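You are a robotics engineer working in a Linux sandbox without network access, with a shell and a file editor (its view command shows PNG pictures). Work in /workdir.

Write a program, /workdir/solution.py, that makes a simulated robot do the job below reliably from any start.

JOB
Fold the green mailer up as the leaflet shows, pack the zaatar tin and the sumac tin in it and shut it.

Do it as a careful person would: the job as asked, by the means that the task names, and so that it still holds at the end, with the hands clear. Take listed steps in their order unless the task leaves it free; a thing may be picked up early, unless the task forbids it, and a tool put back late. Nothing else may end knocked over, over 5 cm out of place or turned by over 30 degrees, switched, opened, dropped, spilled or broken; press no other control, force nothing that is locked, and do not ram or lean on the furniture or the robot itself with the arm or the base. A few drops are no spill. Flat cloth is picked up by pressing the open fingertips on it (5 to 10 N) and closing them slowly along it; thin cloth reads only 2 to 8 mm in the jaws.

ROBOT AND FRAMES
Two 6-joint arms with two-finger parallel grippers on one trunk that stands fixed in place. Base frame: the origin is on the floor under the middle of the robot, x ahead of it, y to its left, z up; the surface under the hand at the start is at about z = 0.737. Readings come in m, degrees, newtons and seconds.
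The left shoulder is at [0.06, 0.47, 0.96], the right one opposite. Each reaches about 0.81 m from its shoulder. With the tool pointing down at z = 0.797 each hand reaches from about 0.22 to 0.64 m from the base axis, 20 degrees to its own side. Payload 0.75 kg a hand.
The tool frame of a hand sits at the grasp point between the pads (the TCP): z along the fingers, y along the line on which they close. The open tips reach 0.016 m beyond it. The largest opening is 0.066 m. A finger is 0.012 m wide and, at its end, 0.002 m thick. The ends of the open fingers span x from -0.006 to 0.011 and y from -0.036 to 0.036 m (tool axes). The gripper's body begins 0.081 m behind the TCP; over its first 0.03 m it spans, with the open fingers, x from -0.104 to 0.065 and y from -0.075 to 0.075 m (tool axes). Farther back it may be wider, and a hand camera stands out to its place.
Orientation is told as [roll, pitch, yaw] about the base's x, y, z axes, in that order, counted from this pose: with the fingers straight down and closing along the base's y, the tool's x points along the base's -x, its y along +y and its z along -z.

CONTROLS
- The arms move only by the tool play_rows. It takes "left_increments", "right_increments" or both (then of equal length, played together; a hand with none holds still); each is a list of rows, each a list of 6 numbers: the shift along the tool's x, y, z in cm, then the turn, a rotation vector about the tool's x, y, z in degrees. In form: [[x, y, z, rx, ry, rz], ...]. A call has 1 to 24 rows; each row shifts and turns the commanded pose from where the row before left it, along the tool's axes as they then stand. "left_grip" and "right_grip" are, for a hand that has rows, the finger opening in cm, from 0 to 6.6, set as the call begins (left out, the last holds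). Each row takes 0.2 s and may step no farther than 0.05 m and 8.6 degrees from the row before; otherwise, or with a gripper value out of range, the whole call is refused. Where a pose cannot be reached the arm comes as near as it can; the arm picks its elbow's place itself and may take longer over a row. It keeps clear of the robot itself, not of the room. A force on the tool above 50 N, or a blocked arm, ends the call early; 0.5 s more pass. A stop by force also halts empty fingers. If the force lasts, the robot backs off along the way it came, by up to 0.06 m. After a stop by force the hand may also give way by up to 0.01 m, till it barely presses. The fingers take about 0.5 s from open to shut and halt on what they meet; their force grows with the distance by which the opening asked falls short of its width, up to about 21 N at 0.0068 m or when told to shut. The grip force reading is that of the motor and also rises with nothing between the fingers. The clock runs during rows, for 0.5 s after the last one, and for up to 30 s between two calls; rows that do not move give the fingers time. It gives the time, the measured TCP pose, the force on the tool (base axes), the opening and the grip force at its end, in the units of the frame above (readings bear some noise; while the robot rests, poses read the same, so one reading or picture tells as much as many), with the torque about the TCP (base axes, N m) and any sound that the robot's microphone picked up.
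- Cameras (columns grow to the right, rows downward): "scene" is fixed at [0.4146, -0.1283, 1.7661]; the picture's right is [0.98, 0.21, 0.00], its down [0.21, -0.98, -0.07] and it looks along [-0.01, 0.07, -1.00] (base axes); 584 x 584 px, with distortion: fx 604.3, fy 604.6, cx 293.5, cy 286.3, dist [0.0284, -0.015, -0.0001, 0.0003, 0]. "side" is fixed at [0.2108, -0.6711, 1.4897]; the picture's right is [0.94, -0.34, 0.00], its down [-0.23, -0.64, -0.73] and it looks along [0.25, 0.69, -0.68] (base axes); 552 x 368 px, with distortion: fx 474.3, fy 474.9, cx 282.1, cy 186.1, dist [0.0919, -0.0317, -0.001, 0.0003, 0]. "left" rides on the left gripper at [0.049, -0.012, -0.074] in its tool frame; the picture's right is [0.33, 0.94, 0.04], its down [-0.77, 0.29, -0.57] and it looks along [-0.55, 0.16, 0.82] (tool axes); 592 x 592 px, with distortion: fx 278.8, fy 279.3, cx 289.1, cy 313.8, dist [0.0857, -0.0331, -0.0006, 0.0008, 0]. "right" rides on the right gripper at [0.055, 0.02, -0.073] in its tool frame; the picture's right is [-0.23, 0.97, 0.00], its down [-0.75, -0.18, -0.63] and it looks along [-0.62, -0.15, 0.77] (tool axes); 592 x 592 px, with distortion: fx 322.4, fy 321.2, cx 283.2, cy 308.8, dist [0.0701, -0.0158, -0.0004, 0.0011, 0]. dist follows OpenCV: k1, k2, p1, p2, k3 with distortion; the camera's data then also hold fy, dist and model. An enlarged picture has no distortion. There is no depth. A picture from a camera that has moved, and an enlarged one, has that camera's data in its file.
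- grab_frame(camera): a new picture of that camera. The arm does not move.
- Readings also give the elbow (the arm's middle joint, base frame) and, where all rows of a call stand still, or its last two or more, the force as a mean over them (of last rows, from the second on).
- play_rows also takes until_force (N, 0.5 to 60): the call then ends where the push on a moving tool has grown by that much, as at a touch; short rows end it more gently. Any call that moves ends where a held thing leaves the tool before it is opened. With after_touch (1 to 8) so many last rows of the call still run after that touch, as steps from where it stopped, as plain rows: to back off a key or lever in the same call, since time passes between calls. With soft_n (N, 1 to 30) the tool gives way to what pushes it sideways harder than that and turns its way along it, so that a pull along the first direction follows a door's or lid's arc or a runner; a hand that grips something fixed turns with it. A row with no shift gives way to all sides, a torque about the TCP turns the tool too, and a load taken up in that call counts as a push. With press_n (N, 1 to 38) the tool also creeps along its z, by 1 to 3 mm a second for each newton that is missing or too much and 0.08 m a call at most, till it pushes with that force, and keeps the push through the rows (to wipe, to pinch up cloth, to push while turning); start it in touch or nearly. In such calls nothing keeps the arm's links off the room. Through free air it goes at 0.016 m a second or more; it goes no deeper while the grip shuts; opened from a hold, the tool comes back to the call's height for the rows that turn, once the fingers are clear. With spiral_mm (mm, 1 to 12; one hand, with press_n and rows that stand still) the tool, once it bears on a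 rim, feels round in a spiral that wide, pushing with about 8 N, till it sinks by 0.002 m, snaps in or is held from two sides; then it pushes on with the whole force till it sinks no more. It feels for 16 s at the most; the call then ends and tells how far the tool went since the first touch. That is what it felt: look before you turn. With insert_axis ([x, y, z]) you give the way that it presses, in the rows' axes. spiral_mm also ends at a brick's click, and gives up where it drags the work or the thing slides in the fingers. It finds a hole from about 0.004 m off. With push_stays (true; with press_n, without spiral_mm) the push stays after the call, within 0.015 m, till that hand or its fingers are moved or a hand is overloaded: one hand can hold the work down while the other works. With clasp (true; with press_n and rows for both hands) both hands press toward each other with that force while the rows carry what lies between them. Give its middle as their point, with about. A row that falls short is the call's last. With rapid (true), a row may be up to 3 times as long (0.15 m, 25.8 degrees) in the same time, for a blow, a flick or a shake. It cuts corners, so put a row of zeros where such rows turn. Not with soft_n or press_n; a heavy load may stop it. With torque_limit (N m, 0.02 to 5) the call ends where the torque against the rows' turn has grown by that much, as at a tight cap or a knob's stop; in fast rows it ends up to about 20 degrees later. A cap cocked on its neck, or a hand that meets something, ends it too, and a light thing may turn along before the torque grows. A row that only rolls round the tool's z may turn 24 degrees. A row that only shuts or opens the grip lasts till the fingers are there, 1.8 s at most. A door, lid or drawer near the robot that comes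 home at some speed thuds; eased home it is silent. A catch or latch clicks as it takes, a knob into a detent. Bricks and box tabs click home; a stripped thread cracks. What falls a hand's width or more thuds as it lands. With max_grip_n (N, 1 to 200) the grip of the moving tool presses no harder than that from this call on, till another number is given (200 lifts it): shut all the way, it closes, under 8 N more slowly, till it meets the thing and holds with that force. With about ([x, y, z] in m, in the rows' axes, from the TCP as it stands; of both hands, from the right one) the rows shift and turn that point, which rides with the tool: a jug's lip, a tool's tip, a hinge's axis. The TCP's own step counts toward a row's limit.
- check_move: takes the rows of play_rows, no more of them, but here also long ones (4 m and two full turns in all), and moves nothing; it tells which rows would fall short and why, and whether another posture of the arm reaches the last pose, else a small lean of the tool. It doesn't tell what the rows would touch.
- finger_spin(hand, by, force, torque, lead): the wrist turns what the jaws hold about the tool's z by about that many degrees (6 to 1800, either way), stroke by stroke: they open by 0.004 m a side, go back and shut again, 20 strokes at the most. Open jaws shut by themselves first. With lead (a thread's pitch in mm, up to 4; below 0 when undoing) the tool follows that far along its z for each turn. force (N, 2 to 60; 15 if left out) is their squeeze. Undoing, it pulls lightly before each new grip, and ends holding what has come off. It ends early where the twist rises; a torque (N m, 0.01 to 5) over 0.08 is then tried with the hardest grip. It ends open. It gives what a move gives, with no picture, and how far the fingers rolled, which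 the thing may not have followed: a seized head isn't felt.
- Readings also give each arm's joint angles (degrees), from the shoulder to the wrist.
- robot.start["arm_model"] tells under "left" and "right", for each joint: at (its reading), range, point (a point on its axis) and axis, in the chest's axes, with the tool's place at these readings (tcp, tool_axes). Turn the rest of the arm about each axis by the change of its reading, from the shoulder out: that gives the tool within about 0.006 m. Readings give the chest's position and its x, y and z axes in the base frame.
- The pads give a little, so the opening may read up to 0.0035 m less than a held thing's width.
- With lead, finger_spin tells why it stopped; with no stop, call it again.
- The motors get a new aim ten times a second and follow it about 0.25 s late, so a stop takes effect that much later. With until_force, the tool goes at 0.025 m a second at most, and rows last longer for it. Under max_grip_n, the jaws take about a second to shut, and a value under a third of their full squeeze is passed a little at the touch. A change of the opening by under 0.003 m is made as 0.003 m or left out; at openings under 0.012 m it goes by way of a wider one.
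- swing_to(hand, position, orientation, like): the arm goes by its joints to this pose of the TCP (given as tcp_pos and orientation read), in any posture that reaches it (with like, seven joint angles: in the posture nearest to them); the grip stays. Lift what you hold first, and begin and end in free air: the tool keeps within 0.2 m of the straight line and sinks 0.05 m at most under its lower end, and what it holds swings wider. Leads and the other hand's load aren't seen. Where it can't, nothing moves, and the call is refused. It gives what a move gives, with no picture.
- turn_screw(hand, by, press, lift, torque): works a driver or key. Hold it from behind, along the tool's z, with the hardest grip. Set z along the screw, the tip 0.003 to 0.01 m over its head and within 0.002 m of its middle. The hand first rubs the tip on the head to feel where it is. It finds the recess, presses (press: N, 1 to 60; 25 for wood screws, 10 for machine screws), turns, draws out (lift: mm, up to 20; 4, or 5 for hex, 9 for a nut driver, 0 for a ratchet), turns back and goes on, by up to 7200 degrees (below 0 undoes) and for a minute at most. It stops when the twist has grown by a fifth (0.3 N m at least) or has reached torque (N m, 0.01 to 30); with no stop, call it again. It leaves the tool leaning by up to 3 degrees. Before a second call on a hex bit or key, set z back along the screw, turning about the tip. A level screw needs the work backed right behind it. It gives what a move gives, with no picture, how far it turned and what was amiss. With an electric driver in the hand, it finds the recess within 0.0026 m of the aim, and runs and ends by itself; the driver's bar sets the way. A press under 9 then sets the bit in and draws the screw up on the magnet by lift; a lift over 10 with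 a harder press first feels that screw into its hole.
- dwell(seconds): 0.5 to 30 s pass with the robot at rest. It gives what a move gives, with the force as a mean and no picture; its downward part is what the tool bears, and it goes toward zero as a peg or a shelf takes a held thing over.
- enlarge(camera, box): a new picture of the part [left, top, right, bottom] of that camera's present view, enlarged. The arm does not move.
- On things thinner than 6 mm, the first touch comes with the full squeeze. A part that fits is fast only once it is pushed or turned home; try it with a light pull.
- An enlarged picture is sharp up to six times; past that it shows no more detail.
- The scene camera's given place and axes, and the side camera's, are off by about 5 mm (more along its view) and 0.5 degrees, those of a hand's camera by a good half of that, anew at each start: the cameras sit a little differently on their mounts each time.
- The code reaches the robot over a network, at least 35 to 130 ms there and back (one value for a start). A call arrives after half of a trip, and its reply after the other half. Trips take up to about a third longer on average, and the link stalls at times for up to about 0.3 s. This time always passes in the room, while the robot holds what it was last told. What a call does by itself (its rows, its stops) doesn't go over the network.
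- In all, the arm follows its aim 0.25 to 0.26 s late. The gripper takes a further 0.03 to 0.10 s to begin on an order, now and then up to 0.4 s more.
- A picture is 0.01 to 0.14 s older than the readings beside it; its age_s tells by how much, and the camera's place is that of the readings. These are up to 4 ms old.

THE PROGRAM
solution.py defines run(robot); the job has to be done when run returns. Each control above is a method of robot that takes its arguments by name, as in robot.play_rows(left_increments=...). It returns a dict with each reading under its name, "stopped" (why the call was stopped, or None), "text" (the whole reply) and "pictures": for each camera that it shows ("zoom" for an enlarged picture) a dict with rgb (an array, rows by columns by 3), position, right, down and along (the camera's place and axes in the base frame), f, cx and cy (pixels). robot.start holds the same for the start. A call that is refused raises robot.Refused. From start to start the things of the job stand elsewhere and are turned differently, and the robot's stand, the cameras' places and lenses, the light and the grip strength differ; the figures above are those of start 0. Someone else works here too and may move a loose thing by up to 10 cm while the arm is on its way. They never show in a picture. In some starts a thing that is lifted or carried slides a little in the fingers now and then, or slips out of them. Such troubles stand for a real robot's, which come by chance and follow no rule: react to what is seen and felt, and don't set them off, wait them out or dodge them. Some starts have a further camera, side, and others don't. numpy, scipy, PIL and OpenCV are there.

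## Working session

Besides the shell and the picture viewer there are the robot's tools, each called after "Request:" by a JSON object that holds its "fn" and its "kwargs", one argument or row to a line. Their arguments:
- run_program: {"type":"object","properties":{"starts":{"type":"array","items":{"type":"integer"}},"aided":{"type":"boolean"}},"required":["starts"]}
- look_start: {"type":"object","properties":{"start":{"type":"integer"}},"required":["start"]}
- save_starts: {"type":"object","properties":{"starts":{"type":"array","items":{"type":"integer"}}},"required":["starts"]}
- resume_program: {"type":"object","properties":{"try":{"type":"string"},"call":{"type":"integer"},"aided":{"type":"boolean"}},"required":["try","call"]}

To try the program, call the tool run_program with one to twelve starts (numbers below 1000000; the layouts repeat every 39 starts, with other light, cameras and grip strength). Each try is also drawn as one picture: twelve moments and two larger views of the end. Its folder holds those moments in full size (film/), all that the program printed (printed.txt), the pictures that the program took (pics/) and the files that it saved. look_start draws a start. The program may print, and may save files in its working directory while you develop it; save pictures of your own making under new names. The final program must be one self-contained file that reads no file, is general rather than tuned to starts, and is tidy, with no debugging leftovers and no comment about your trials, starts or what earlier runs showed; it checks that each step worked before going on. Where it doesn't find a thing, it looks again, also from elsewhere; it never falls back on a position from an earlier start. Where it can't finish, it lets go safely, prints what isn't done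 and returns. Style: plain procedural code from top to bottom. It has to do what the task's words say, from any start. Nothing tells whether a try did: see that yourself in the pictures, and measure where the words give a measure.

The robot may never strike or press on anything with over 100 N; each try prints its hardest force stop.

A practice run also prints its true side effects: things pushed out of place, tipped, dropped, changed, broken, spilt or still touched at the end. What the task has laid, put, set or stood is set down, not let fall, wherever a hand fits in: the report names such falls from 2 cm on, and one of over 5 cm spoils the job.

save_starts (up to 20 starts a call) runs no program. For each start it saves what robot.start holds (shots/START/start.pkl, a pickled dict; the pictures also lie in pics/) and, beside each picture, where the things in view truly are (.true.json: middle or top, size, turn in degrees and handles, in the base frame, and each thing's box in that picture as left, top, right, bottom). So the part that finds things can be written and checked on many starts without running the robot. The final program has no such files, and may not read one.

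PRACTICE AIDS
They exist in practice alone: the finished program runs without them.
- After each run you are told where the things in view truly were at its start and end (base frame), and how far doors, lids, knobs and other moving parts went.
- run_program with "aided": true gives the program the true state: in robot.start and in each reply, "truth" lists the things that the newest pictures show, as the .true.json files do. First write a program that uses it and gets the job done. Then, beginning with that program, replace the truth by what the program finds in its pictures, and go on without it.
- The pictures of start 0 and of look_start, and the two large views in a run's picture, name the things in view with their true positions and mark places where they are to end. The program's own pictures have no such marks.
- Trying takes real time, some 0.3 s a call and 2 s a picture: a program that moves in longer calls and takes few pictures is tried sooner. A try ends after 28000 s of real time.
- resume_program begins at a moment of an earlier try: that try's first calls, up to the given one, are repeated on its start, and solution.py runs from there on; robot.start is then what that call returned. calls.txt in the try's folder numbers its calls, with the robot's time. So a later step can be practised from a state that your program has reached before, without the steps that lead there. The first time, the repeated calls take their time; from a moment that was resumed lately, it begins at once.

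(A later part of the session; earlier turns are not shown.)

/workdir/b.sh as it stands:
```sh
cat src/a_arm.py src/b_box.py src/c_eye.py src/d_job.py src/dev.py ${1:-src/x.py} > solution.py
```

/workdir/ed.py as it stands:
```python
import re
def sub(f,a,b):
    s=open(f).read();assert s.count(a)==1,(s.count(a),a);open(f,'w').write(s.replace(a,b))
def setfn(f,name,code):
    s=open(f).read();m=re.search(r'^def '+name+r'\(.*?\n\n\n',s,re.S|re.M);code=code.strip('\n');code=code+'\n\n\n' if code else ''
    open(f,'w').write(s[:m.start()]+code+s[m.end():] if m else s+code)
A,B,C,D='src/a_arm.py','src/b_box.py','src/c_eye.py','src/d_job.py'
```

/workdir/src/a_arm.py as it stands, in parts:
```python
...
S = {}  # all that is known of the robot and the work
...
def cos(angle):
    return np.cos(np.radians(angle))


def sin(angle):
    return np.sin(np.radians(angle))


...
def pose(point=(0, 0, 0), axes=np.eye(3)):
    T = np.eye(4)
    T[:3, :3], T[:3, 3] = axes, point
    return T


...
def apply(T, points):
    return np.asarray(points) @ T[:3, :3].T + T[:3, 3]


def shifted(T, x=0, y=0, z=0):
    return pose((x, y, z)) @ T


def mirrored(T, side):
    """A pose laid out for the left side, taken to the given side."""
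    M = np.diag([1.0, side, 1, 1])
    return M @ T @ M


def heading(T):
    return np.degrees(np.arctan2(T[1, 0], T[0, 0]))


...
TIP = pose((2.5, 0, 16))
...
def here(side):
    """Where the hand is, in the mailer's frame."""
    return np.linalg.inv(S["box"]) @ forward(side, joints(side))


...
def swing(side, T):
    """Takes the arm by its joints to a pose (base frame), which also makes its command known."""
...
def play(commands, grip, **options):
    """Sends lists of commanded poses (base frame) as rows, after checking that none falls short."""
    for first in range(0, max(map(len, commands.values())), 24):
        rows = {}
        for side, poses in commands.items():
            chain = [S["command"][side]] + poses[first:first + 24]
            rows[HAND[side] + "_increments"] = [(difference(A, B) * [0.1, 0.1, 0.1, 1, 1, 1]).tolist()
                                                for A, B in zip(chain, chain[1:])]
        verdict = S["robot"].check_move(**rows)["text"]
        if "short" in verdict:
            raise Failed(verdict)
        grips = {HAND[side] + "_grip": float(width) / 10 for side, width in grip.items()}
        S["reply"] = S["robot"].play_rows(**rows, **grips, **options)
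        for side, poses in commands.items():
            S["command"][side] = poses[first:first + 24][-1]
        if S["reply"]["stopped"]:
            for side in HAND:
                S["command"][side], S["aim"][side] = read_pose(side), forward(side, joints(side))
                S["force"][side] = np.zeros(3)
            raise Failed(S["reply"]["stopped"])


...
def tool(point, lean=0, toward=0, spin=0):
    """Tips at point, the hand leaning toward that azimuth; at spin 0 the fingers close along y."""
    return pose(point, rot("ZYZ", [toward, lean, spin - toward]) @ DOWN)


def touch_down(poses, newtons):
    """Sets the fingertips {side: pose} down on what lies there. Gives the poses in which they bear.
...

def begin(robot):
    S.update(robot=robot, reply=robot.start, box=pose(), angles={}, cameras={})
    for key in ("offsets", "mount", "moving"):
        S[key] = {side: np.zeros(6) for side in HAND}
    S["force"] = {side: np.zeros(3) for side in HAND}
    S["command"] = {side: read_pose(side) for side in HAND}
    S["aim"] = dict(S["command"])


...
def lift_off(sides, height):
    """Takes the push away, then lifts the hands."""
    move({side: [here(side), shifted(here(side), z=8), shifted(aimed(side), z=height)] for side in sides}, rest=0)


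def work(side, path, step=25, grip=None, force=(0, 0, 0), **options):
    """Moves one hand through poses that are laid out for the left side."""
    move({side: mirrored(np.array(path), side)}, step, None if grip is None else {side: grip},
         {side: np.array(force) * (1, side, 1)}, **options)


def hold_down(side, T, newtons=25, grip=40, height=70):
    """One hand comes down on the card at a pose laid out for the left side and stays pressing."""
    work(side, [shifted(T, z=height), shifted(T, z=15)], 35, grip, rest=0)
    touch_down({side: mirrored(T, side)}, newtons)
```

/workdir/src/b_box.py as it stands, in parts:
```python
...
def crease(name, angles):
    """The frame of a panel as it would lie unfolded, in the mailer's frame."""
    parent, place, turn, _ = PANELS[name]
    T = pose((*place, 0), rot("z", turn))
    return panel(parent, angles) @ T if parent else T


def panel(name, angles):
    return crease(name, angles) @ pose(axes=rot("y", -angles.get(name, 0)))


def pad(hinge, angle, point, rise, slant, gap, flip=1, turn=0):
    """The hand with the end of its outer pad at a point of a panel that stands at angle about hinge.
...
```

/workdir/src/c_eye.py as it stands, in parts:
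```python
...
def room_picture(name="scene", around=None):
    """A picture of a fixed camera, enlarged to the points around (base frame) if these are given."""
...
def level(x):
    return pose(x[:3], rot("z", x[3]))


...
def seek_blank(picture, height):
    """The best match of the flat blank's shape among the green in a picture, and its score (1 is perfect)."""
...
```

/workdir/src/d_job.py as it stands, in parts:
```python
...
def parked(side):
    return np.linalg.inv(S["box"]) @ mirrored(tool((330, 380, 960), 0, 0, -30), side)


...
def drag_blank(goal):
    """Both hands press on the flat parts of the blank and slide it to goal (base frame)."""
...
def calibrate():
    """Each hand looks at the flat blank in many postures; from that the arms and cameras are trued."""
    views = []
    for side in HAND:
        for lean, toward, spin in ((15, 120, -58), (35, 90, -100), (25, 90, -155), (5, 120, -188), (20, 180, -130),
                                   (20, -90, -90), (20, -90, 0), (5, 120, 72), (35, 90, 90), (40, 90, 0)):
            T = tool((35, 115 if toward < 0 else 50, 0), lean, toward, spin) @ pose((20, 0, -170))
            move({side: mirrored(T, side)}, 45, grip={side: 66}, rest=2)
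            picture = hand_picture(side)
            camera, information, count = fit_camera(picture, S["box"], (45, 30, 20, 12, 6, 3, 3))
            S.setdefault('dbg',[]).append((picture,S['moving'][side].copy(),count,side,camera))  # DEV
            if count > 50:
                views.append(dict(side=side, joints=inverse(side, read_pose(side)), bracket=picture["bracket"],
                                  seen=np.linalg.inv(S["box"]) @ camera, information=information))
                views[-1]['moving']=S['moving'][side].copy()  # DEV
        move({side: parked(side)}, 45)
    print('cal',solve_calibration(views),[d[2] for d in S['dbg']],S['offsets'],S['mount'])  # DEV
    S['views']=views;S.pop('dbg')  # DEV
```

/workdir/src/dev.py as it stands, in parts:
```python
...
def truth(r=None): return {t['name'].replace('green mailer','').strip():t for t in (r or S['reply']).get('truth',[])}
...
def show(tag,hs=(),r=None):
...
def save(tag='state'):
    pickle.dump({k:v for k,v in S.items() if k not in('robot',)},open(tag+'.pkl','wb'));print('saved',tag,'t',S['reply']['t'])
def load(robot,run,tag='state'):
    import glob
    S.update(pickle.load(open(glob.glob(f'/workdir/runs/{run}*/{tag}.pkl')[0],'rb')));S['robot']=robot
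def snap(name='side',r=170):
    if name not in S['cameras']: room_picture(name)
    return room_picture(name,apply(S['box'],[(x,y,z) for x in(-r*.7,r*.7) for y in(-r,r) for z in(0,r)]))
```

View /workdir/tmp/m.png

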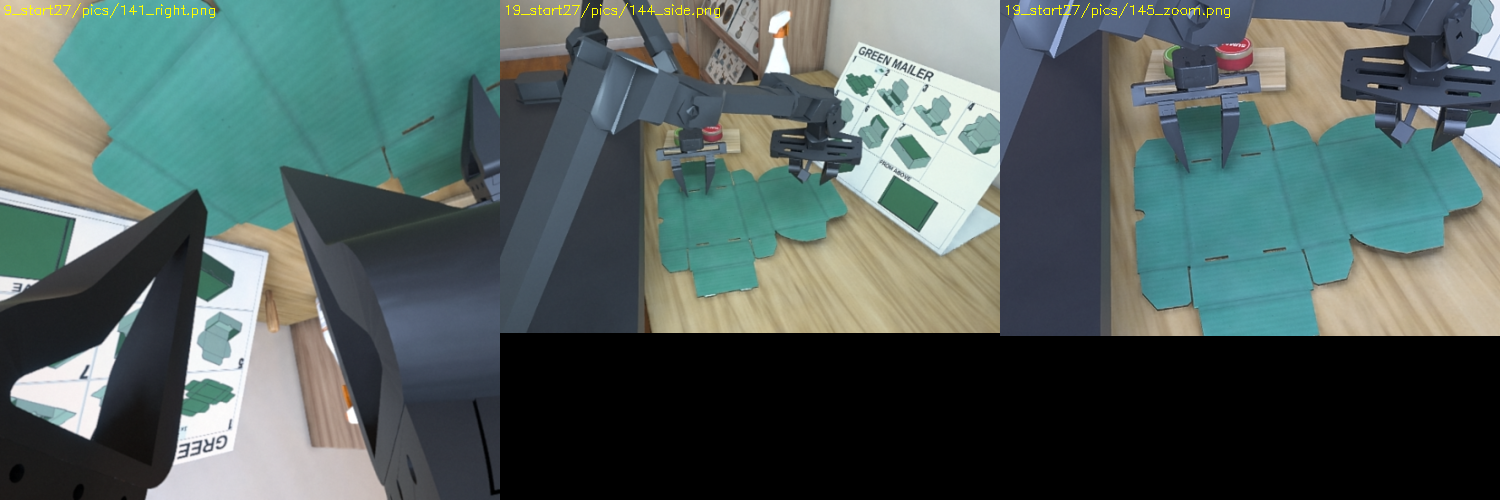

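```bash
cd /workdir && cat > src/x.py <<'E'
def chord(r=158):
    A=S['true'];p=apply(panel('lid',A),(r-55,0,0))-(59,0,0);return np.degrees(np.arctan2(p[2],p[0])),np.hypot(p[0],p[2])
def run(robot):
    load(robot,'017');g=-1
    Hg=crease('back',{})
    P=lambda a,r,al,n=-1.5,turn=22,gap=30:pad(Hg,a,(r,98,n),al,22,gap,1,turn)
    hold_down(-g,tool((-30,65,4),28,90,-90));show('hold',[-g])
    work(g,[shifted(P(0,168,80),z=60),shifted(P(0,168,80),z=10)],35,30)
    f=touch_down({g:mirrored(P(0,168,80,.5),g)},5)[g];dz=(here(g)-P(0,163,80,.5))[2,3];show(('down',round(dz,1)),[g])
    rad=lambda a,F,t=1.2:(-F*cos(a)-t*sin(a),-.3*F,-F*sin(a)+t*cos(a))
    work(g,P(0,158,80,.5+dz),2,force=rad(0,4,-4));show('push',[g])
    As=range(2,54,3)
    work(g,[P(a,158,min(90,80+a/2),0) for a in As],10,force=[rad(a,5) for a in As]);show('up',[g])
    work(g,[P(42,158,90,0),P(32,158,90,0),P(32,175,90,0)],8,rest=2);show('off',[g]);room_picture()
    Q=lambda a,r,al,d=8:P(a,r,al,-1.5,10,40)@pose((0,0,d))
    a,r=chord();print(a,r)
    if a<10: return
    work(g,[Q(a,r+15,75,-5),shifted(Q(a,r,75),8)],8,40);show('behind',[g])
    for A in(60,75,85):
        As=np.linspace(a,A,8);work(g,[Q(b,r,max(75,b)) for b in As],10,force=[rad(b,1) for b in As],rest=2);show(('at',A),[g])
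        a=A-32;work(g,[Q(b,r,max(75,b)) for b in np.linspace(A,a,5)],10,rest=2);show('off',[g])
    lift_off([-g],50);hold_down(-g,tool((-10,165,4),28,90,-90),height=50);show('hold',[-g]);save()
    for A in(100,112,124):
        As=np.linspace(a,A,8);work(g,[Q(b,r,np.clip(b,75,105)) for b in As],10,force=[rad(b,0) for b in As],rest=2);show(('at',A),[g])
        a=A-40;work(g,[Q(b,r,np.clip(b,75,105)) for b in np.linspace(A,a,5)],10,rest=2);show('off',[g])
    S['reply']=robot.dwell(seconds=20);show('later');snap()
E
sh b.sh
```

```text
(no output)
```

Request:
{"fn": "resume_program", "kwargs": {
  "try": "017_start27",
  "call": 86,
  "aided": true
}}

```text
start 27: the program ran to its end; ended at 118 s after 23 calls; force stops 0; side effects: parcel is still touched; picture: runs/020_start27/film.png
truly, at the start (base frame, m): green mailer middle [0.327, -0.068, 0.741], turned -85.0 degrees; zaatar tin middle [0.282, 0.284, 0.764], turned -113.0 degrees; green mailer inside top [0.331, -0.067, 0.742], turned -85.0 degrees; sumac tin middle [0.355, 0.295, 0.764], turned 153.0 degrees; green mailer front wall middle [0.241, -0.075, 0.741], turned to 0.0 degrees (shut 90.0, open 0.0); narrow beech board middle [0.328, 0.286, 0.744], turned 80.0 degrees; green mailer left outer wall middle [0.317, 0.053, 0.741], turned to -0.0 degrees (shut 90.0, open 0.0); green mailer left front ear middle [0.233, 0.041, 0.741], turned to -0.0 degrees (shut 90.0, open 0.0); green mailer back wall middle [0.414, -0.061, 0.741], turned to -0.0 degrees (shut 90.0, open 0.0); green mailer left wall top middle [0.315, 0.084, 0.741], turned to 0.0 degrees (shut 90.0, open 0.0); green mailer right front ear middle [0.252, -0.19, 0.741], turned to -0.0 degrees (shut 90.0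, open 0.0); green mailer right outer wall middle [0.337, -0.188, 0.741], turned to -0.0 degrees (shut 90.0, open 0.0); green mailer left back ear middle [0.403, 0.055, 0.741], turned to 0.0 degrees (shut 90.0, open 0.0); green mailer left inner wall middle [0.312, 0.114, 0.741], turned to 0.0 degrees (shut 90.0, open 0.0); green mailer right wall top middle [0.34, -0.219, 0.741], turned to 0.0 degrees (shut 90.0, open 0.0); green mailer right back ear middle [0.422, -0.176, 0.741], turned to 0.0 degrees (shut 90.0, open 0.0)
truly, at the end (base frame, m): green mailer middle [0.315, -0.014, 0.741], turned -90.0 degrees; zaatar tin middle [0.282, 0.284, 0.764], turned -113.0 degrees; sumac tin middle [0.355, 0.295, 0.764], turned 153.0 degrees; green mailer left outer wall middle [0.316, 0.107, 0.741], turned to 0.0 degrees (shut 90.0, open 0.0); green mailer left front ear middle [0.23, 0.103, 0.741], turned to 0.0 degrees (shut 90.0, open 0.0); green mailer left wall top middle [0.316, 0.138, 0.741], turned to -0.2 degrees (shut 90.0, open 0.0); green mailer front wall middle [0.229, -0.013, 0.741], turned to 0.0 degrees (shut 90.0, open 0.0); green mailer right lid wing middle [0.487, -0.117, 0.75], turned to 1.0 degrees (shut 90.0, open 0.0); green mailer left inner wall middle [0.316, 0.169, 0.741], turned to 0.1 degrees (shut 90.0, open 0.0); green mailer left back ear middle [0.401, 0.102, 0.743], turned to 0.0 degrees (shut 90.0, open 0.0); green mailer back wall middle [0.402, -0.014, 0.743], turned to 5.2 degrees (shut 90.0, open 0.0); green mailer lid middle [0.486, -0.014, 0.749], turned to -1.6 degrees (shut 90.0, open 0.0); green mailer tuck flap middle [0.567, -0.015, 0.754], turned to 0.0 degrees (shut 90.0, open 0.0); green mailer right back ear middle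 [0.4, -0.13, 0.743], turned to 0.0 degrees (shut 90.0, open 0.0); green mailer right outer wall middle [0.315, -0.135, 0.741], turned to 0.0 degrees (shut 90.0, open 0.0); green mailer right front ear middle [0.229, -0.129, 0.741], turned to 0.0 degrees (shut 90.0, open 0.0)
truly, parts that move: green mailer front wall turns from 90 (shut) to 0 (open) degrees: 0 at the start, 0 to 0 on the way, 0 at the end; green mailer left outer wall turns from 90 (shut) to 0 (open) degrees: -0 at the start, -0 to -0 on the way, 0 at the end; green mailer left front ear turns from 90 (shut) to 0 (open) degrees: -0 at the start, -0 to -0 on the way, 0 at the end; green mailer back wall turns from 90 (shut) to 0 (open) degrees: -0 at the start, -0 to 5.2 on the way, 5.2 at the end; green mailer left wall top turns from 90 (shut) to 0 (open) degrees: 0 at the start, -0.2 to 0 on the way, -0.2 at the end; green mailer right front ear turns from 90 (shut) to 0 (open) degrees: -0 at the start, -0 to -0 on the way, 0 at the end; green mailer right outer wall turns from 90 (shut) to 0 (open) degrees: -0 at the start, -0 to -0 on the way, 0 at the end; green mailer left back ear turns from 90 (shut) to 0 (open) degrees: 0 at the start, 0 to 0 on the way, 0 at the end
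hold Le[0,0,0]F[-2,0,11] box[-1,3,1,1,0]
('down', np.float64(0.5)) Re[1,0,-2]F[-12,-9,7] 
push Re[1,6,1]F[13,5,-1] 
up Re[-9,15,-5]F[7,6,-2] box[-2,2,1,1,0] back=5 lid=-2 wingR=1
off Re[5,5,3]F[-8,-5,1] 
4.156947688177217 157.9860202784007
```

```bash
cd /workdir && python - <<'E'
from ed import *
sub(A,'''chain = [S["command"][side]] + poses[first:first + 24]''','''chain = np.array([S["command"][side]] + poses[first:first + 24]) @ np.linalg.inv(TIP)''')
sub(D,"[d[2] for d in S['dbg']]","min(d[2] for d in S['dbg'])")
sub('src/x.py',"    load(robot,'017');g=-1\n","""    begin(robot)
    for g in(-1,1): swing(g,parked(g))
    S['box'],sc=seek_blank(room_picture(),742)
    drag_blank(level((300,-10,742,0)))
    S['box'],sc=seek_blank(room_picture(),742);print(S['box'][:3,3],heading(S['box']))
    calibrate();room_picture();S['reply']=robot.dwell(seconds=.5);show('cal');save('cal');g=-1
""")
E
sh b.sh
```

```text
(no output)
```

Request:
{"fn": "run_program", "kwargs": {
  "starts": [27],
  "aided": true
}}

```text
start 27: the program ran to its end; ended at 119 s after 109 calls; force stops 0; side effects: parcel is still touched; picture: runs/021_start27/film.png
truly, at the start (base frame, m): green mailer middle [0.327, -0.068, 0.741], turned -85.0 degrees; zaatar tin middle [0.282, 0.284, 0.764], turned -113.0 degrees; green mailer inside top [0.331, -0.067, 0.742], turned -85.0 degrees; sumac tin middle [0.355, 0.295, 0.764], turned 153.0 degrees; green mailer front wall middle [0.241, -0.075, 0.741], turned to 0.0 degrees (shut 90.0, open 0.0); narrow beech board middle [0.328, 0.286, 0.744], turned 80.0 degrees; green mailer left outer wall middle [0.317, 0.053, 0.741], turned to -0.0 degrees (shut 90.0, open 0.0); green mailer left front ear middle [0.233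, 0.041, 0.741], turned to -0.0 degrees (shut 90.0, open 0.0); green mailer back wall middle [0.414, -0.061, 0.741], turned to -0.0 degrees (shut 90.0, open 0.0); green mailer left wall top middle [0.315, 0.084, 0.741], turned to 0.0 degrees (shut 90.0, open 0.0); green mailer right front ear middle [0.252, -0.19, 0.741], turned to -0.0 degrees (shut 90.0, open 0.0); green mailer right outer wall middle [0.337, -0.188, 0.741], turned to -0.0 degrees (shut 90.0, open 0.0); green mailer left back ear middle [0.403, 0.055, 0.741], turned to 0.0 degrees (shut 90.0, open 0.0); green mailer left inner wall middle [0.312, 0.114, 0.741], turned to 0.0 degrees (shut 90.0, open 0.0); green mailer right wall top middle [0.34, -0.219, 0.741], turned to 0.0 degrees (shut 90.0, open 0.0); green mailer right back ear middle [0.422, -0.176, 0.741], turned to 0.0 degrees (shut 90.0, open 0.0)
truly, at the end (base frame, m): green mailer middle [0.313, -0.014, 0.741], turned -90.0 degrees; zaatar tin middle [0.282, 0.284, 0.764], turned -113.0 degrees; green mailer inside top [0.317, -0.014, 0.742], turned -90.0 degrees; sumac tin middle [0.355, 0.295, 0.764], turned 153.0 degrees; green mailer left outer wall middle [0.313, 0.107, 0.741], turned to 0.0 degrees (shut 90.0, open 0.0); green mailer left front ear middle [0.228, 0.102, 0.741], turned to 0.0 degrees (shut 90.0, open 0.0); green mailer left wall top middle [0.313, 0.138, 0.741], turned to -0.1 degrees (shut 90.0, open 0.0); green mailer front wall middle [0.227, -0.013, 0.741], turned to 0.0 degrees (shut 90.0, open 0.0); green mailer right lid wing middle [0.485, -0.116, 0.751], turned to 0.6 degrees (shut 90.0, open 0.0); green mailer left inner wall middle [0.313, 0.169, 0.741], turned to 0.1 degrees (shut 90.0, open 0.0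); green mailer left back ear middle [0.398, 0.102, 0.744], turned to 0.0 degrees (shut 90.0, open 0.0); green mailer back wall middle [0.4, -0.014, 0.744], turned to 6.2 degrees (shut 90.0, open 0.0); green mailer lid middle [0.484, -0.014, 0.751], turned to -1.7 degrees (shut 90.0, open 0.0); green mailer tuck flap middle [0.565, -0.014, 0.757], turned to 0.1 degrees (shut 90.0, open 0.0); green mailer right back ear middle [0.398, -0.13, 0.744], turned to 0.0 degrees (shut 90.0, open 0.0); green mailer right outer wall middle [0.313, -0.135, 0.741], turned to 0.0 degrees (shut 90.0, open 0.0)
truly, parts that move: green mailer front wall turns from 90 (shut) to 0 (open) degrees: 0 at the start, 0 to 0 on the way, 0 at the end; green mailer left outer wall turns from 90 (shut) to 0 (open) degrees: -0 at the start, -0 to -0 on the way, 0 at the end; green mailer left front ear turns from 90 (shut) to 0 (open) degrees: -0 at the start, -0 to -0 on the way, 0 at the end; green mailer back wall turns from 90 (shut) to 0 (open) degrees: -0 at the start, -0 to 6.2 on the way, 6.2 at the end; green mailer left wall top turns from 90 (shut) to 0 (open) degrees: 0 at the start, -0.1 to 0.4 on the way, -0.1 at the end; green mailer right front ear turns from 90 (shut) to 0 (open) degrees: -0 at the start, -0 to -0 on the way, 0 at the end; green mailer right outer wall turns from 90 (shut) to 0 (open) degrees: -0 at the start, -0 to -0 on the way, 0 at the end; green mailer left back ear turns from 90 (shut) to 0 (open) degrees: 0 at the start, 0 to 0 on the way, 0 at the end
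[303.1 -16.5 742. ] 0.7609811936199311
cal 0.36314003790723504 132 {1: array([-1.1,  0.3, -0.3,  1.3, -1.8, -1.1]), -1: array([-1.3,  0.5, -0.7,  1.1,  2.9,  2.7])} {1: array([-0.9, -0.5, -0.3,  0. ,  0.2,  0.1]), -1: array([-0.3, -2.4,  3.4, -0.1,  0.1,  0.2])}
cal box[-1,2,1,1,0]
saved cal t 94.5
hold Le[0,0,0]F[-3,1,19] box[-1,4,1,0,0]
('down', np.float64(0.5)) Re[0,0,0]F[-10,-5,7] 
push Re[-1,1,1]F[15,5,-2] 
up Re[-13,10,-6]F[8,6,-3] box[-2,3,1,0,0] back=6 lid=-2
off Re[1,0,2]F[-8,-6,1] 
5.091754954883314 157.9842182471168
```

```bash
cd /workdir && grep " 94.5 s" runs/021_start27/calls.txt; cat > src/x.py <<'E'
def chord(r=158):
    A=S['true'];p=apply(panel('lid',A),(r-55,0,0))-(59,0,0);return np.degrees(np.arctan2(p[2],p[0])),np.hypot(p[0],p[2])
def run(robot):
    load(robot,'021','cal');g=-1
    Hg=crease('back',{})
    P=lambda a,r,al,n=-1.5,turn=22,gap=30:pad(Hg,a,(r,98,n),al,22,gap,1,turn)
    hold_down(-g,tool((-30,65,4),28,90,-90),30);show('hold',[-g])
    work(g,[shifted(P(0,168,80),z=60),shifted(P(0,168,80),z=10)],35,30)
    f=touch_down({g:mirrored(P(0,168,80,.5),g)},5)[g];dz=(here(g)-P(0,163,80,.5))[2,3];show(('down',round(dz,1)),[g])
    rad=lambda a,F,t=1.2:(-F*cos(a)-t*sin(a),-.4*F,-F*sin(a)+t*cos(a))
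    work(g,P(0,158,80,.5+dz),2,force=rad(0,6,-4));show('push',[g])
    for As in(range(2,33,3),(35,38),(41,44)):
        work(g,[P(a,158-a/15,min(90,80+a/2),0) for a in As],10,force=[rad(a,7) for a in As]);show(As[-1],[g])
    for a in(36,28,20,12):
        work(g,P(a,155,90,0),5,force=rad(a,3,0));show(a,[g])
    work(g,P(12,175,90,0),8,rest=2);show('off',[g]);room_picture()
    Q=lambda a,r,al,d=8:P(a,r,al,-1.5,10,40)@pose((0,0,d))
    a,r=chord();print(a,r)
    if a<4: return
    work(g,[Q(a,r+15,75,-5),shifted(Q(a,r,75),8)],8,40);show('behind',[g])
    for A in(60,75,85):
        As=np.linspace(a,A,12);work(g,[Q(b,r,max(75,b)) for b in As],10,force=[rad(b,np.interp(b,[20,60],[6,1])) for b in As],rest=2);show(('at',A),[g])
        a=A-36;work(g,[Q(b,r,max(75,b)) for b in np.linspace(A,a,5)],10,rest=2);show('off',[g])
    lift_off([-g],50);hold_down(-g,tool((-10,165,4),28,90,-90),height=50);show('hold',[-g]);save()
    for A in(100,112,124):
        As=np.linspace(a,A,8);work(g,[Q(b,r,np.clip(b,75,105)) for b in As],10,force=[rad(b,0) for b in As],rest=2);show(('at',A),[g])
        a=A-44;work(g,[Q(b,r,np.clip(b,75,105)) for b in np.linspace(A,a,5)],10,rest=2);show('off',[g])
    S['reply']=robot.dwell(seconds=20);show('later');snap()
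E
sh b.sh
```

```text
86 94.5 s dwell
```

Request:
{"fn": "resume_program", "kwargs": {
  "try": "021_start27",
  "call": 86,
  "aided": true
}}

```text
start 27: the program ran to its end; ended at 216 s after 80 calls; force stops 0; side effects: parcel right dust is still touched; parcel left inner is still touched; picture: runs/022_start27/film.png
truly, at the start (base frame, m): green mailer middle [0.327, -0.068, 0.741], turned -85.0 degrees; zaatar tin middle [0.282, 0.284, 0.764], turned -113.0 degrees; green mailer inside top [0.331, -0.067, 0.742], turned -85.0 degrees; sumac tin middle [0.355, 0.295, 0.764], turned 153.0 degrees; green mailer front wall middle [0.241, -0.075, 0.741], turned to 0.0 degrees (shut 90.0, open 0.0); narrow beech board middle [0.328, 0.286, 0.744], turned 80.0 degrees; green mailer left outer wall middle [0.317, 0.053, 0.741], turned to -0.0 degrees (shut 90.0, open 0.0); green mailer left front ear middle [0.233, 0.041, 0.741], turned to -0.0 degrees (shut 90.0, open 0.0); green mailer back wall middle [0.414, -0.061, 0.741], turned to -0.0 degrees (shut 90.0, open 0.0); green mailer left wall top middle [0.315, 0.084, 0.741], turned to 0.0 degrees (shut 90.0, open 0.0); green mailer right front ear middle [0.252, -0.19, 0.741], turned to -0.0 degrees (shut 90.0, open 0.0); green mailer right outer wall middle [0.337, -0.188, 0.741], turned to -0.0 degrees (shut 90.0, open 0.0); green mailer left back ear middle [0.403, 0.055, 0.741], turned to 0.0 degrees (shut 90.0, open 0.0); green mailer left inner wall middle [0.312, 0.114, 0.741], turned to 0.0 degrees (shut 90.0, open 0.0); green mailer right wall top middle [0.34, -0.219, 0.741], turned to 0.0 degrees (shut 90.0, open 0.0); green mailer right back ear middle [0.422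, -0.176, 0.741], turned to 0.0 degrees (shut 90.0, open 0.0)
truly, at the end (base frame, m): green mailer middle [0.312, -0.013, 0.741], turned -91.0 degrees; zaatar tin middle [0.282, 0.284, 0.764], turned -113.0 degrees; green mailer inside top [0.316, -0.013, 0.742], turned -91.0 degrees; sumac tin middle [0.355, 0.295, 0.764], turned 153.0 degrees; green mailer left inner wall middle [0.313, 0.169, 0.741], turned to 0.4 degrees (shut 90.0, open 0.0); green mailer left wall top middle [0.313, 0.138, 0.741], turned to -0.4 degrees (shut 90.0, open 0.0); green mailer left outer wall middle [0.313, 0.108, 0.741], turned to -0.0 degrees (shut 90.0, open 0.0); green mailer right lid wing middle [0.394, -0.116, 0.852], turned to 2.0 degrees (shut 90.0, open 0.0); green mailer left back ear middle [0.378, 0.102, 0.766], turned to 0.0 degrees (shut 90.0, open 0.0); green mailer left front ear middle [0.227, 0.103, 0.741], turned to 0.7 degrees (shut 90.0, open 0.0); green mailer tuck flap middle [0.411, -0.014, 0.93], turned to -0.0 degrees (shut 90.0, open 0.0); green mailer lid middle [0.395, -0.014, 0.851], turned to 2.6 degrees (shut 90.0, open 0.0); narrow beech board middle [0.328, 0.286, 0.744], turned 80.0 degrees; green mailer right back ear middle [0.376, -0.13, 0.766], turned to 0.0 degrees (shut 90.0, open 0.0); green mailer left lid wing middle [0.396, 0.088, 0.852], turned to 0.0 degrees (shut 90.0, open 0.0); green mailer back wall middle [0.377, -0.014, 0.768], turned to 76.2 degrees (shut 90.0, open 0.0)
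truly, parts that move: green mailer front wall turns from 90 (shut) to 0 (open) degrees: 0 at the start, 0 to 0 on the way, 0 at the end; green mailer left outer wall turns from 90 (shut) to 0 (open) degrees: -0 at the start, -0.1 to -0 on the way, -0 at the end; green mailer left front ear turns from 90 (shut) to 0 (open) degrees: -0 at the start, -0 to 0.7 on the way, 0.7 at the end; green mailer back wall turns from 90 (shut) to 0 (open) degrees: -0 at the start, -0 to 80.3 on the way, 76.2 at the end; green mailer left wall top turns from 90 (shut) to 0 (open) degrees: 0 at the start, -0.4 to 0.4 on the way, -0.4 at the end; green mailer right front ear turns from 90 (shut) to 0 (open) degrees: -0 at the start, -0 to -0 on the way, 0 at the end; green mailer right outer wall turns from 90 (shut) to 0 (open) degrees: -0 at the start, -0 to -0 on the way, 0 at the end; green mailer left back ear turns from 90 (shut) to 0 (open) degrees: 0 at the start, 0 to 0 on the way, 0 at the end
hold Le[0,0,0]F[1,-6,26] box[-1,3,1,0,0]
('down', np.float64(0.5)) Re[0,0,0]F[-9,-4,7] 
push Re[-1,2,1]F[16,4,-3] 
32 Re[0,2,1]F[13,2,-1] box[-2,3,1,0,0] back=21 lid=15 wingR=7
38 Re[0,2,1]F[14,3,0]  back=27
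44 Re[0,1,3]F[12,2,1]  back=34
36 Re[1,1,3]F[0,-3,2]  back=29 lid=9 wingR=5
28 Re[1,1,1]F[-2,-5,3]  back=23 lid=6 wingR=4
20 Re[1,0,1]F[-3,-5,2]  back=17 lid=4 wingR=2
12 Re[1,1,2]F[-4,-6,3]  back=11 lid=0 wingR=1
off Re[1,-1,1]F[-8,-6,2] 
11.725949804596848 157.99863476725696
behind Re[-1,-2,-1]F[1,-1,2] 
('at', 60) Re[-5,3,-1]F[11,7,-3]  back=54 lid=10 wingR=3
off Re[0,-1,0]F[-9,-6,3]  back=23 lid=1 wingR=1
('at', 75) Re[0,2,1]F[10,6,0]  back=68 lid=9 wingR=3
off Re[1,-1,3]F[-9,-6,0]  back=37 lid=2 wingR=2
('at', 85) Re[-2,2,1]F[7,7,-2]  back=80 lid=7
off Re[0,-2,1]F[-8,-5,0]  back=47 lid=2
hold Le[0,0,0]F[0,-4,22] box[-3,3,1,0,0]
saved state t 167.6
('at', 100) Re[2,1,2]F[5,6,0]  lid=7 wingR=3
off Re[2,-1,1]F[-7,-6,-1]  back=52 lid=2 wingR=2
('at', 112) Re[-1,2,1]F[5,6,-1]  lid=6
off Re[0,-2,0]F[-7,-5,0] box[-3,4,1,0,0] back=65 lid=2
('at', 124) Re[-1,0,1]F[1,-1,3]  lid=6
off Re[2,-2,0]F[-6,-5,-1]  back=76 lid=3
later box[-3,4,1,-1,0]
```

```bash
cd /workdir && grep " 167.6 s" runs/022_start27/calls.txt; cat > src/x.py <<'E'
def run(robot):
    load(robot,'022');g=-1;r=158
    Hg=crease('back',{})
    P=lambda a,r,al,n=-1.5,turn=22,gap=30:pad(Hg,a,(r,98,n),al,22,gap,1,turn)
    Q=lambda a,r,al,d=8:P(a,r,al,-1.5,10,40)@pose((0,0,d))
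    a=49
    def to(b,rest=2):
        nonlocal a
        work(g,[Q(c,r,np.clip(c,75,108)) for c in np.linspace(a,b,5)],12,rest=rest);a=b
        T=truth();print(b,[T.get(k,{}).get('now') for k in('back wall','lid','right lid wing')],end=' ')
    snap()
    for A in(85,105,125,140):
        to(A,0)
        if A==125:
            for k in(1,3,10): S['reply']=robot.dwell(seconds=k);T=truth();print([T.get(k,{}).get('now') for k in('back wall','lid','right lid wing')],end=' ')
        for d in(15,30,45,55,65): to(A-d)
        print()
    S['reply']=robot.dwell(seconds=20);show('later');snap()
E
sh b.sh
```

```text
151 167.6 s play_rows
```

Request:
{"fn": "resume_program", "kwargs": {
  "try": "022_start27",
  "call": 151,
  "aided": true
}}

```text
start 27: the program ran to its end; ended at 265 s after 55 calls; force stops 0; side effects: parcel right dust is still touched; parcel left inner is still touched; picture: runs/023_start27/film.png
truly, at the start (base frame, m): green mailer middle [0.327, -0.068, 0.741], turned -85.0 degrees; zaatar tin middle [0.282, 0.284, 0.764], turned -113.0 degrees; green mailer inside top [0.331, -0.067, 0.742], turned -85.0 degrees; sumac tin middle [0.355, 0.295, 0.764], turned 153.0 degrees; green mailer front wall middle [0.241, -0.075, 0.741], turned to 0.0 degrees (shut 90.0, open 0.0); narrow beech board middle [0.328, 0.286, 0.744], turned 80.0 degrees; green mailer left outer wall middle [0.317, 0.053, 0.741], turned to -0.0 degrees (shut 90.0, open 0.0); green mailer left front ear middle [0.233, 0.041, 0.741], turned to -0.0 degrees (shut 90.0, open 0.0); green mailer back wall middle [0.414, -0.061, 0.741], turned to -0.0 degrees (shut 90.0, open 0.0); green mailer left wall top middle [0.315, 0.084, 0.741], turned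 to 0.0 degrees (shut 90.0, open 0.0); green mailer right front ear middle [0.252, -0.19, 0.741], turned to -0.0 degrees (shut 90.0, open 0.0); green mailer right outer wall middle [0.337, -0.188, 0.741], turned to -0.0 degrees (shut 90.0, open 0.0); green mailer left back ear middle [0.403, 0.055, 0.741], turned to 0.0 degrees (shut 90.0, open 0.0); green mailer left inner wall middle [0.312, 0.114, 0.741], turned to 0.0 degrees (shut 90.0, open 0.0); green mailer right wall top middle [0.34, -0.219, 0.741], turned to 0.0 degrees (shut 90.0, open 0.0); green mailer right back ear middle [0.422, -0.176, 0.741], turned to 0.0 degrees (shut 90.0, open 0.0)
truly, at the end (base frame, m): green mailer middle [0.311, -0.013, 0.741], turned -91.0 degrees; zaatar tin middle [0.282, 0.284, 0.764], turned -113.0 degrees; green mailer inside top [0.315, -0.013, 0.742], turned -91.0 degrees; sumac tin middle [0.355, 0.295, 0.764], turned 153.0 degrees; green mailer left inner wall middle [0.313, 0.169, 0.741], turned to 0.4 degrees (shut 90.0, open 0.0); green mailer left wall top middle [0.313, 0.139, 0.741], turned to -0.4 degrees (shut 90.0, open 0.0); green mailer left outer wall middle [0.313, 0.108, 0.741], turned to -0.0 degrees (shut 90.0, open 0.0); green mailer right lid wing middle [0.401, -0.116, 0.85], turned to 1.5 degrees (shut 90.0, open 0.0); green mailer left back ear middle [0.38, 0.102, 0.766], turned to -1.3 degrees (shut 90.0, open 0.0); green mailer left front ear middle [0.227, 0.103, 0.741], turned to 0.8 degrees (shut 90.0, open 0.0); green mailer tuck flap middle [0.425, -0.014, 0.927], turned to -0.0 degrees (shut 90.0, open 0.0); green mailer lid middle [0.403, -0.014, 0.848], turned to 1.3 degrees (shut 90.0, open 0.0); narrow beech board middle [0.328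, 0.286, 0.744], turned 80.0 degrees; green mailer right back ear middle [0.378, -0.13, 0.766], turned to -1.3 degrees (shut 90.0, open 0.0); green mailer left lid wing middle [0.404, 0.088, 0.85], turned to 0.0 degrees (shut 90.0, open 0.0); green mailer back wall middle [0.379, -0.014, 0.767], turned to 72.7 degrees (shut 90.0, open 0.0)
truly, parts that move: green mailer front wall turns from 90 (shut) to 0 (open) degrees: 0 at the start, 0 to 0 on the way, 0 at the end; green mailer left outer wall turns from 90 (shut) to 0 (open) degrees: -0 at the start, -0.2 to 0.3 on the way, -0 at the end; green mailer left front ear turns from 90 (shut) to 0 (open) degrees: -0 at the start, -0 to 0.8 on the way, 0.8 at the end; green mailer back wall turns from 90 (shut) to 0 (open) degrees: -0 at the start, -0 to 90.1 on the way, 72.7 at the end; green mailer left wall top turns from 90 (shut) to 0 (open) degrees: 0 at the start, -0.4 to 0 on the way, -0.4 at the end; green mailer right front ear turns from 90 (shut) to 0 (open) degrees: -0 at the start, -0 to -0 on the way, 0 at the end; green mailer right outer wall turns from 90 (shut) to 0 (open) degrees: -0 at the start, -0 to -0 on the way, 0 at the end; green mailer left back ear turns from 90 (shut) to 0 (open) degrees: 0 at the start, -1.3 to 0 on the way, -1.3 at the end
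85 [78.3, 6.3, 2.5] 70 [64.8, 5.2, 2.5] 55 [51.3, 3.0, 1.9] 40 [38.2, 0.9, 1.5] 30 [37.0, 0.7, 1.4] 20 [25.4, -1.0, 0.8] 
105 [None, 7.1, 3.3] 90 [83.6, 5.6, 3.2] 75 [70.3, 4.1, 2.9] 60 [56.2, 2.4, 2.1] 50 [47.3, 1.3, 1.5] 40 [43.8, 0.9, 1.5] 
125 [None, 6.6, 2.7] [None, 6.6, 2.7] [None, 6.6, 2.7] [None, 6.6, 2.7] 110 [None, 4.8, 2.6] 95 [90.1, 3.3, 2.3] 80 [76.9, 2.1, 1.8] 70 [67.9, 1.3, 1.5] 60 [66.6, 1.2, 1.5] 
140 [None, 7.2, 3.7] 125 [None, 5.1, 3.3] 110 [None, 3.9, 2.6] 95 [None, 2.8, 2.1] 85 [81.8, 2.0, 1.7] 75 [72.7, 1.3, 1.5] 
later box[-4,4,1,-1,0] back=73 lid=1 bearL=-1 bearR=-1
```

```bash
cd /workdir
cat > src/x.py <<'E'
def run(robot):
    load(robot,'022');g=-1;r=158
    Hg=crease('back',{})
    P=lambda a,r,al,n=-1.5,turn=22,gap=30:pad(Hg,a,(r,98,n),al,22,gap,1,turn)
    Q=lambda a,r,al,d=8:P(a,r,al,-1.5,10,66)@pose((0,0,d))
    a=49
    def ang():
        T=truth();p=np.array(T['tuck flap']['centre'])-T['']['centre']-(.059,0,0) if 'tuck flap' in T else np.array(T['right lid wing']['centre'])-T['']['centre']-(.059,0,0)
        return round(np.degrees(np.arctan2(p[2],p[0])),1).item(),T.get('lid',{}).get('now')
    def to(b,rest=2):
        nonlocal a
        work(g,[Q(c,r,np.clip(c,75,108)) for c in np.linspace(a,b,9)],12,66,rest=rest);a=b
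        print(b,ang(),end=' ')
    snap()
    for k in range(3):
        to(115,0);to(50);print()
    for k in (1,3):
        to(115,0)
        for i in range(k): S['reply']=robot.dwell(seconds=30)
        print(ang(),end=' ');to(80);to(70);to(60);to(50);print()
    S['reply']=robot.dwell(seconds=30);print(ang())
    to(140);snap()
E
sh b.sh
```

```text
(no output)
```

Request:
{"fn": "resume_program", "kwargs": {
  "try": "022_start27",
  "call": 151,
  "aided": true
}}

```text
start 27: the program crashed; ended at 172 s after 4 calls; force stops 0; side effects: parcel left inner is still touched; picture: runs/024_start27/film.png
truly, at the start (base frame, m): green mailer middle [0.327, -0.068, 0.741], turned -85.0 degrees; zaatar tin middle [0.282, 0.284, 0.764], turned -113.0 degrees; green mailer inside top [0.331, -0.067, 0.742], turned -85.0 degrees; sumac tin middle [0.355, 0.295, 0.764], turned 153.0 degrees; green mailer front wall middle [0.241, -0.075, 0.741], turned to 0.0 degrees (shut 90.0, open 0.0); narrow beech board middle [0.328, 0.286, 0.744], turned 80.0 degrees; green mailer left outer wall middle [0.317, 0.053, 0.741], turned to -0.0 degrees (shut 90.0, open 0.0); green mailer left front ear middle [0.233, 0.041, 0.741], turned to -0.0 degrees (shut 90.0, open 0.0); green mailer back wall middle [0.414, -0.061, 0.741], turned to -0.0 degrees (shut 90.0, open 0.0); green mailer left wall top middle [0.315, 0.084, 0.741], turned to 0.0 degrees (shut 90.0, open 0.0); green mailer right front ear middle [0.252, -0.19, 0.741], turned to -0.0 degrees (shut 90.0, open 0.0); green mailer right outer wall middle [0.337, -0.188, 0.741], turned to -0.0 degrees (shut 90.0, open 0.0); green mailer left back ear middle [0.403, 0.055, 0.741], turned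 to 0.0 degrees (shut 90.0, open 0.0); green mailer left inner wall middle [0.312, 0.114, 0.741], turned to 0.0 degrees (shut 90.0, open 0.0); green mailer right wall top middle [0.34, -0.219, 0.741], turned to 0.0 degrees (shut 90.0, open 0.0); green mailer right back ear middle [0.422, -0.176, 0.741], turned to 0.0 degrees (shut 90.0, open 0.0)
truly, at the end (base frame, m): green mailer middle [0.312, -0.014, 0.741], turned -90.0 degrees; zaatar tin middle [0.282, 0.284, 0.764], turned -113.0 degrees; green mailer inside top [0.316, -0.014, 0.742], turned -90.0 degrees; sumac tin middle [0.355, 0.295, 0.764], turned 153.0 degrees; green mailer left inner wall middle [0.313, 0.169, 0.741], turned to 0.3 degrees (shut 90.0, open 0.0); green mailer left wall top middle [0.313, 0.138, 0.741], turned to -0.2 degrees (shut 90.0, open 0.0); green mailer left outer wall middle [0.313, 0.107, 0.741], turned to -0.0 degrees (shut 90.0, open 0.0); green mailer left front ear middle [0.228, 0.103, 0.741], turned to 0.0 degrees (shut 90.0, open 0.0); green mailer left back ear middle [0.393, 0.102, 0.756], turned to 0.0 degrees (shut 90.0, open 0.0); narrow beech board middle [0.328, 0.286, 0.744], turned 80.0 degrees; green mailer right outer wall middle [0.311, -0.135, 0.741], turned to 0.0 degrees (shut 90.0, open 0.0); green mailer right front ear middle [0.226, -0.129, 0.741], turned to 0.0 degrees (shut 90.0, open 0.0); green mailer right wall top middle [0.311, -0.165, 0.741], turned to -0.1 degrees (shut 90.0, open 0.0); green mailer right inner wall middle [0.311, -0.196, 0.741], turned to 0.1 degrees (shut 90.0, open 0.0); green mailer right back ear middle [0.391, -0.13, 0.756], turned to 0.0 degrees (shut 90.0, open 0.0); green mailer front wall middle [0.226, -0.013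, 0.741], turned to 0.0 degrees (shut 90.0, open 0.0)
truly, parts that move: green mailer front wall turns from 90 (shut) to 0 (open) degrees: 0 at the start, 0 to 0 on the way, 0 at the end; green mailer left outer wall turns from 90 (shut) to 0 (open) degrees: -0 at the start, -0 to -0 on the way, -0 at the end; green mailer left front ear turns from 90 (shut) to 0 (open) degrees: -0 at the start, -0 to -0 on the way, 0 at the end; green mailer back wall turns from 90 (shut) to 0 (open) degrees: -0 at the start, -0 to 46.2 on the way, 46.2 at the end; green mailer left wall top turns from 90 (shut) to 0 (open) degrees: 0 at the start, -0.2 to 0 on the way, -0.2 at the end; green mailer right front ear turns from 90 (shut) to 0 (open) degrees: -0 at the start, -0 to -0 on the way, 0 at the end; green mailer right outer wall turns from 90 (shut) to 0 (open) degrees: -0 at the start, -0 to -0 on the way, 0 at the end; green mailer left back ear turns from 90 (shut) to 0 (open) degrees: 0 at the start, 0 to 0 on the way, 0 at the end
Traceback (most recent call last):
  File "solution.py", line 614, in run
    to(115,0);to(50);print()
    ~~^^^^^^^
  File "solution.py", line 611, in to
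    print(b,ang(),end=' ')
            ~~~^^
  File "solution.py", line 606, in ang
    T=truth();p=np.array(T['tuck flap']['centre'])-T['']['centre']-(.059,0,0) if 'tuck flap' in T else np.array(T['right lid wing']['centre'])-T['']['centre']-(.059,0,0)
                                                                                                                ~^^^^^^^^^^^^^^^^^^
KeyError: 'right lid wing'
```

```bash
cd /workdir && cat > src/x.py <<'E'
def run(robot):
    load(robot,'022');g=-1;r=158
    Hg=crease('back',{})
    P=lambda a,r,al,n=-1.5,turn=22,gap=30:pad(Hg,a,(r,98,n),al,22,gap,1,turn)
    Q=lambda a,r,al,d=10:P(a,r,al,-1.5,10,40)@pose((0,0,d))
    a=49
    def ang():
        T=truth()
        for k in('tuck flap','lid','right lid wing','left lid wing','right back ear','left back ear'):
            if k in T:
                p=np.array(T[k]['centre'])-T['']['centre']-(.059,0,0);return k[:7],round(np.degrees(np.arctan2(p[2],p[0])),1).item(),T.get('lid',{}).get('now')
    def to(b,rest=2):
        nonlocal a
        work(g,[Q(c,r,np.clip(c,75,108)) for c in np.linspace(a,b,9)],12,rest=rest);a=b
        print(b,*ang(),end='; ')
    to(80);snap()
    for k in range(3):
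        to(115,0);to(52);print()
    for k in (1,3):
        to(115,0)
        for i in range(k): S['reply']=robot.dwell(seconds=30)
        print(*ang(),end=' ');to(90);to(80);to(70);to(60);print()
    S['reply']=robot.dwell(seconds=30);print(*ang())
    to(140);snap()
E
sh b.sh
```

```text
(no output)
```

Request:
{"fn": "resume_program", "kwargs": {
  "try": "022_start27",
  "call": 151,
  "aided": true
}}

```text
start 27: the program ran to its end; ended at 387 s after 46 calls; force stops 0; side effects: parcel right dust is still touched; parcel left inner is still touched; picture: runs/025_start27/film.png
truly, at the start (base frame, m): green mailer middle [0.327, -0.068, 0.741], turned -85.0 degrees; zaatar tin middle [0.282, 0.284, 0.764], turned -113.0 degrees; green mailer inside top [0.331, -0.067, 0.742], turned -85.0 degrees; sumac tin middle [0.355, 0.295, 0.764], turned 153.0 degrees; green mailer front wall middle [0.241, -0.075, 0.741], turned to 0.0 degrees (shut 90.0, open 0.0); narrow beech board middle [0.328, 0.286, 0.744], turned 80.0 degrees; green mailer left outer wall middle [0.317, 0.053, 0.741], turned to -0.0 degrees (shut 90.0, open 0.0); green mailer left front ear middle [0.233, 0.041, 0.741], turned to -0.0 degrees (shut 90.0, open 0.0); green mailer back wall middle [0.414, -0.061, 0.741], turned to -0.0 degrees (shut 90.0, open 0.0); green mailer left wall top middle [0.315, 0.084, 0.741], turned to 0.0 degrees (shut 90.0, open 0.0); green mailer right front ear middle [0.252, -0.19, 0.741], turned to -0.0 degrees (shut 90.0, open 0.0); green mailer right outer wall middle [0.337, -0.188, 0.741], turned to -0.0 degrees (shut 90.0, open 0.0); green mailer left back ear middle [0.403, 0.055, 0.741], turned to 0.0 degrees (shut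 90.0, open 0.0); green mailer left inner wall middle [0.312, 0.114, 0.741], turned to 0.0 degrees (shut 90.0, open 0.0); green mailer right wall top middle [0.34, -0.219, 0.741], turned to 0.0 degrees (shut 90.0, open 0.0); green mailer right back ear middle [0.422, -0.176, 0.741], turned to 0.0 degrees (shut 90.0, open 0.0)
truly, at the end (base frame, m): green mailer middle [0.311, -0.013, 0.741], turned -91.0 degrees; zaatar tin middle [0.282, 0.284, 0.764], turned -113.0 degrees; green mailer inside top [0.315, -0.013, 0.742], turned -91.0 degrees; sumac tin middle [0.355, 0.295, 0.764], turned 153.0 degrees; green mailer left inner wall middle [0.313, 0.169, 0.741], turned to 0.5 degrees (shut 90.0, open 0.0); green mailer left wall top middle [0.313, 0.139, 0.741], turned to -0.4 degrees (shut 90.0, open 0.0); green mailer left outer wall middle [0.312, 0.108, 0.741], turned to -0.0 degrees (shut 90.0, open 0.0); green mailer right lid wing middle [0.283, -0.115, 0.815], turned to 3.2 degrees (shut 90.0, open 0.0); green mailer left back ear middle [0.353, 0.102, 0.76], turned to -0.8 degrees (shut 90.0, open 0.0); green mailer left lid wing middle [0.286, 0.089, 0.816], turned to 0.0 degrees (shut 90.0, open 0.0); green mailer left front ear middle [0.227, 0.104, 0.741], turned to 0.4 degrees (shut 90.0, open 0.0); green mailer tuck flap middle [0.222, -0.012, 0.865], turned to -0.0 degrees (shut 90.0, open 0.0); green mailer right front ear middle [0.224, -0.128, 0.741], turned to 0.0 degrees (shut 90.0, open 0.0); green mailer lid middle [0.286, -0.013, 0.815], turned to 7.3 degrees (shut 90.0, open 0.0); green mailer right outer wall middle [0.309, -0.134, 0.741], turned to 0.0 degrees (shut 90.0, open 0.0); narrow beech board middle [0.328, 0.286, 0.744],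 turned 80.0 degrees
truly, parts that move: green mailer front wall turns from 90 (shut) to 0 (open) degrees: 0 at the start, 0 to 0 on the way, 0 at the end; green mailer left outer wall turns from 90 (shut) to 0 (open) degrees: -0 at the start, -0 to 0.1 on the way, -0 at the end; green mailer left front ear turns from 90 (shut) to 0 (open) degrees: -0 at the start, -0 to 0.4 on the way, 0.4 at the end; green mailer back wall turns from 90 (shut) to 0 (open) degrees: -0 at the start, -0 to 85.4 on the way, 59.9 at the end; green mailer left wall top turns from 90 (shut) to 0 (open) degrees: 0 at the start, -0.4 to 0 on the way, -0.4 at the end; green mailer right front ear turns from 90 (shut) to 0 (open) degrees: -0 at the start, -0 to -0 on the way, 0 at the end; green mailer right outer wall turns from 90 (shut) to 0 (open) degrees: -0 at the start, -0 to -0 on the way, 0 at the end; green mailer left back ear turns from 90 (shut) to 0 (open) degrees: 0 at the start, -0.8 to 0 on the way, -0.8 at the end
80 tuck fl 77.8 5.4; 115 tuck fl 113.2 7.3; 52 tuck fl 50.2 1.0; 
115 tuck fl 113.1 5.7; 52 tuck fl 53.4 1.0; 
115 tuck fl 113.8 5.3; 52 tuck fl 56.0 1.0; 
115 tuck fl 113.1 5.2; tuck fl 112.8 5.2 90 tuck fl 87.9 3.8; 80 tuck fl 77.8 2.8; 70 tuck fl 67.8 1.8; 60 tuck fl 60.3 1.1; 
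115 tuck fl 112.8 4.8; tuck fl 112.8 4.8 90 tuck fl 87.6 3.7; 80 tuck fl 78.1 2.8; 70 tuck fl 68.2 1.8; 60 tuck fl 60.7 1.1; 
tuck fl 60.7 1.1
140 tuck fl 140.0 7.3;
```

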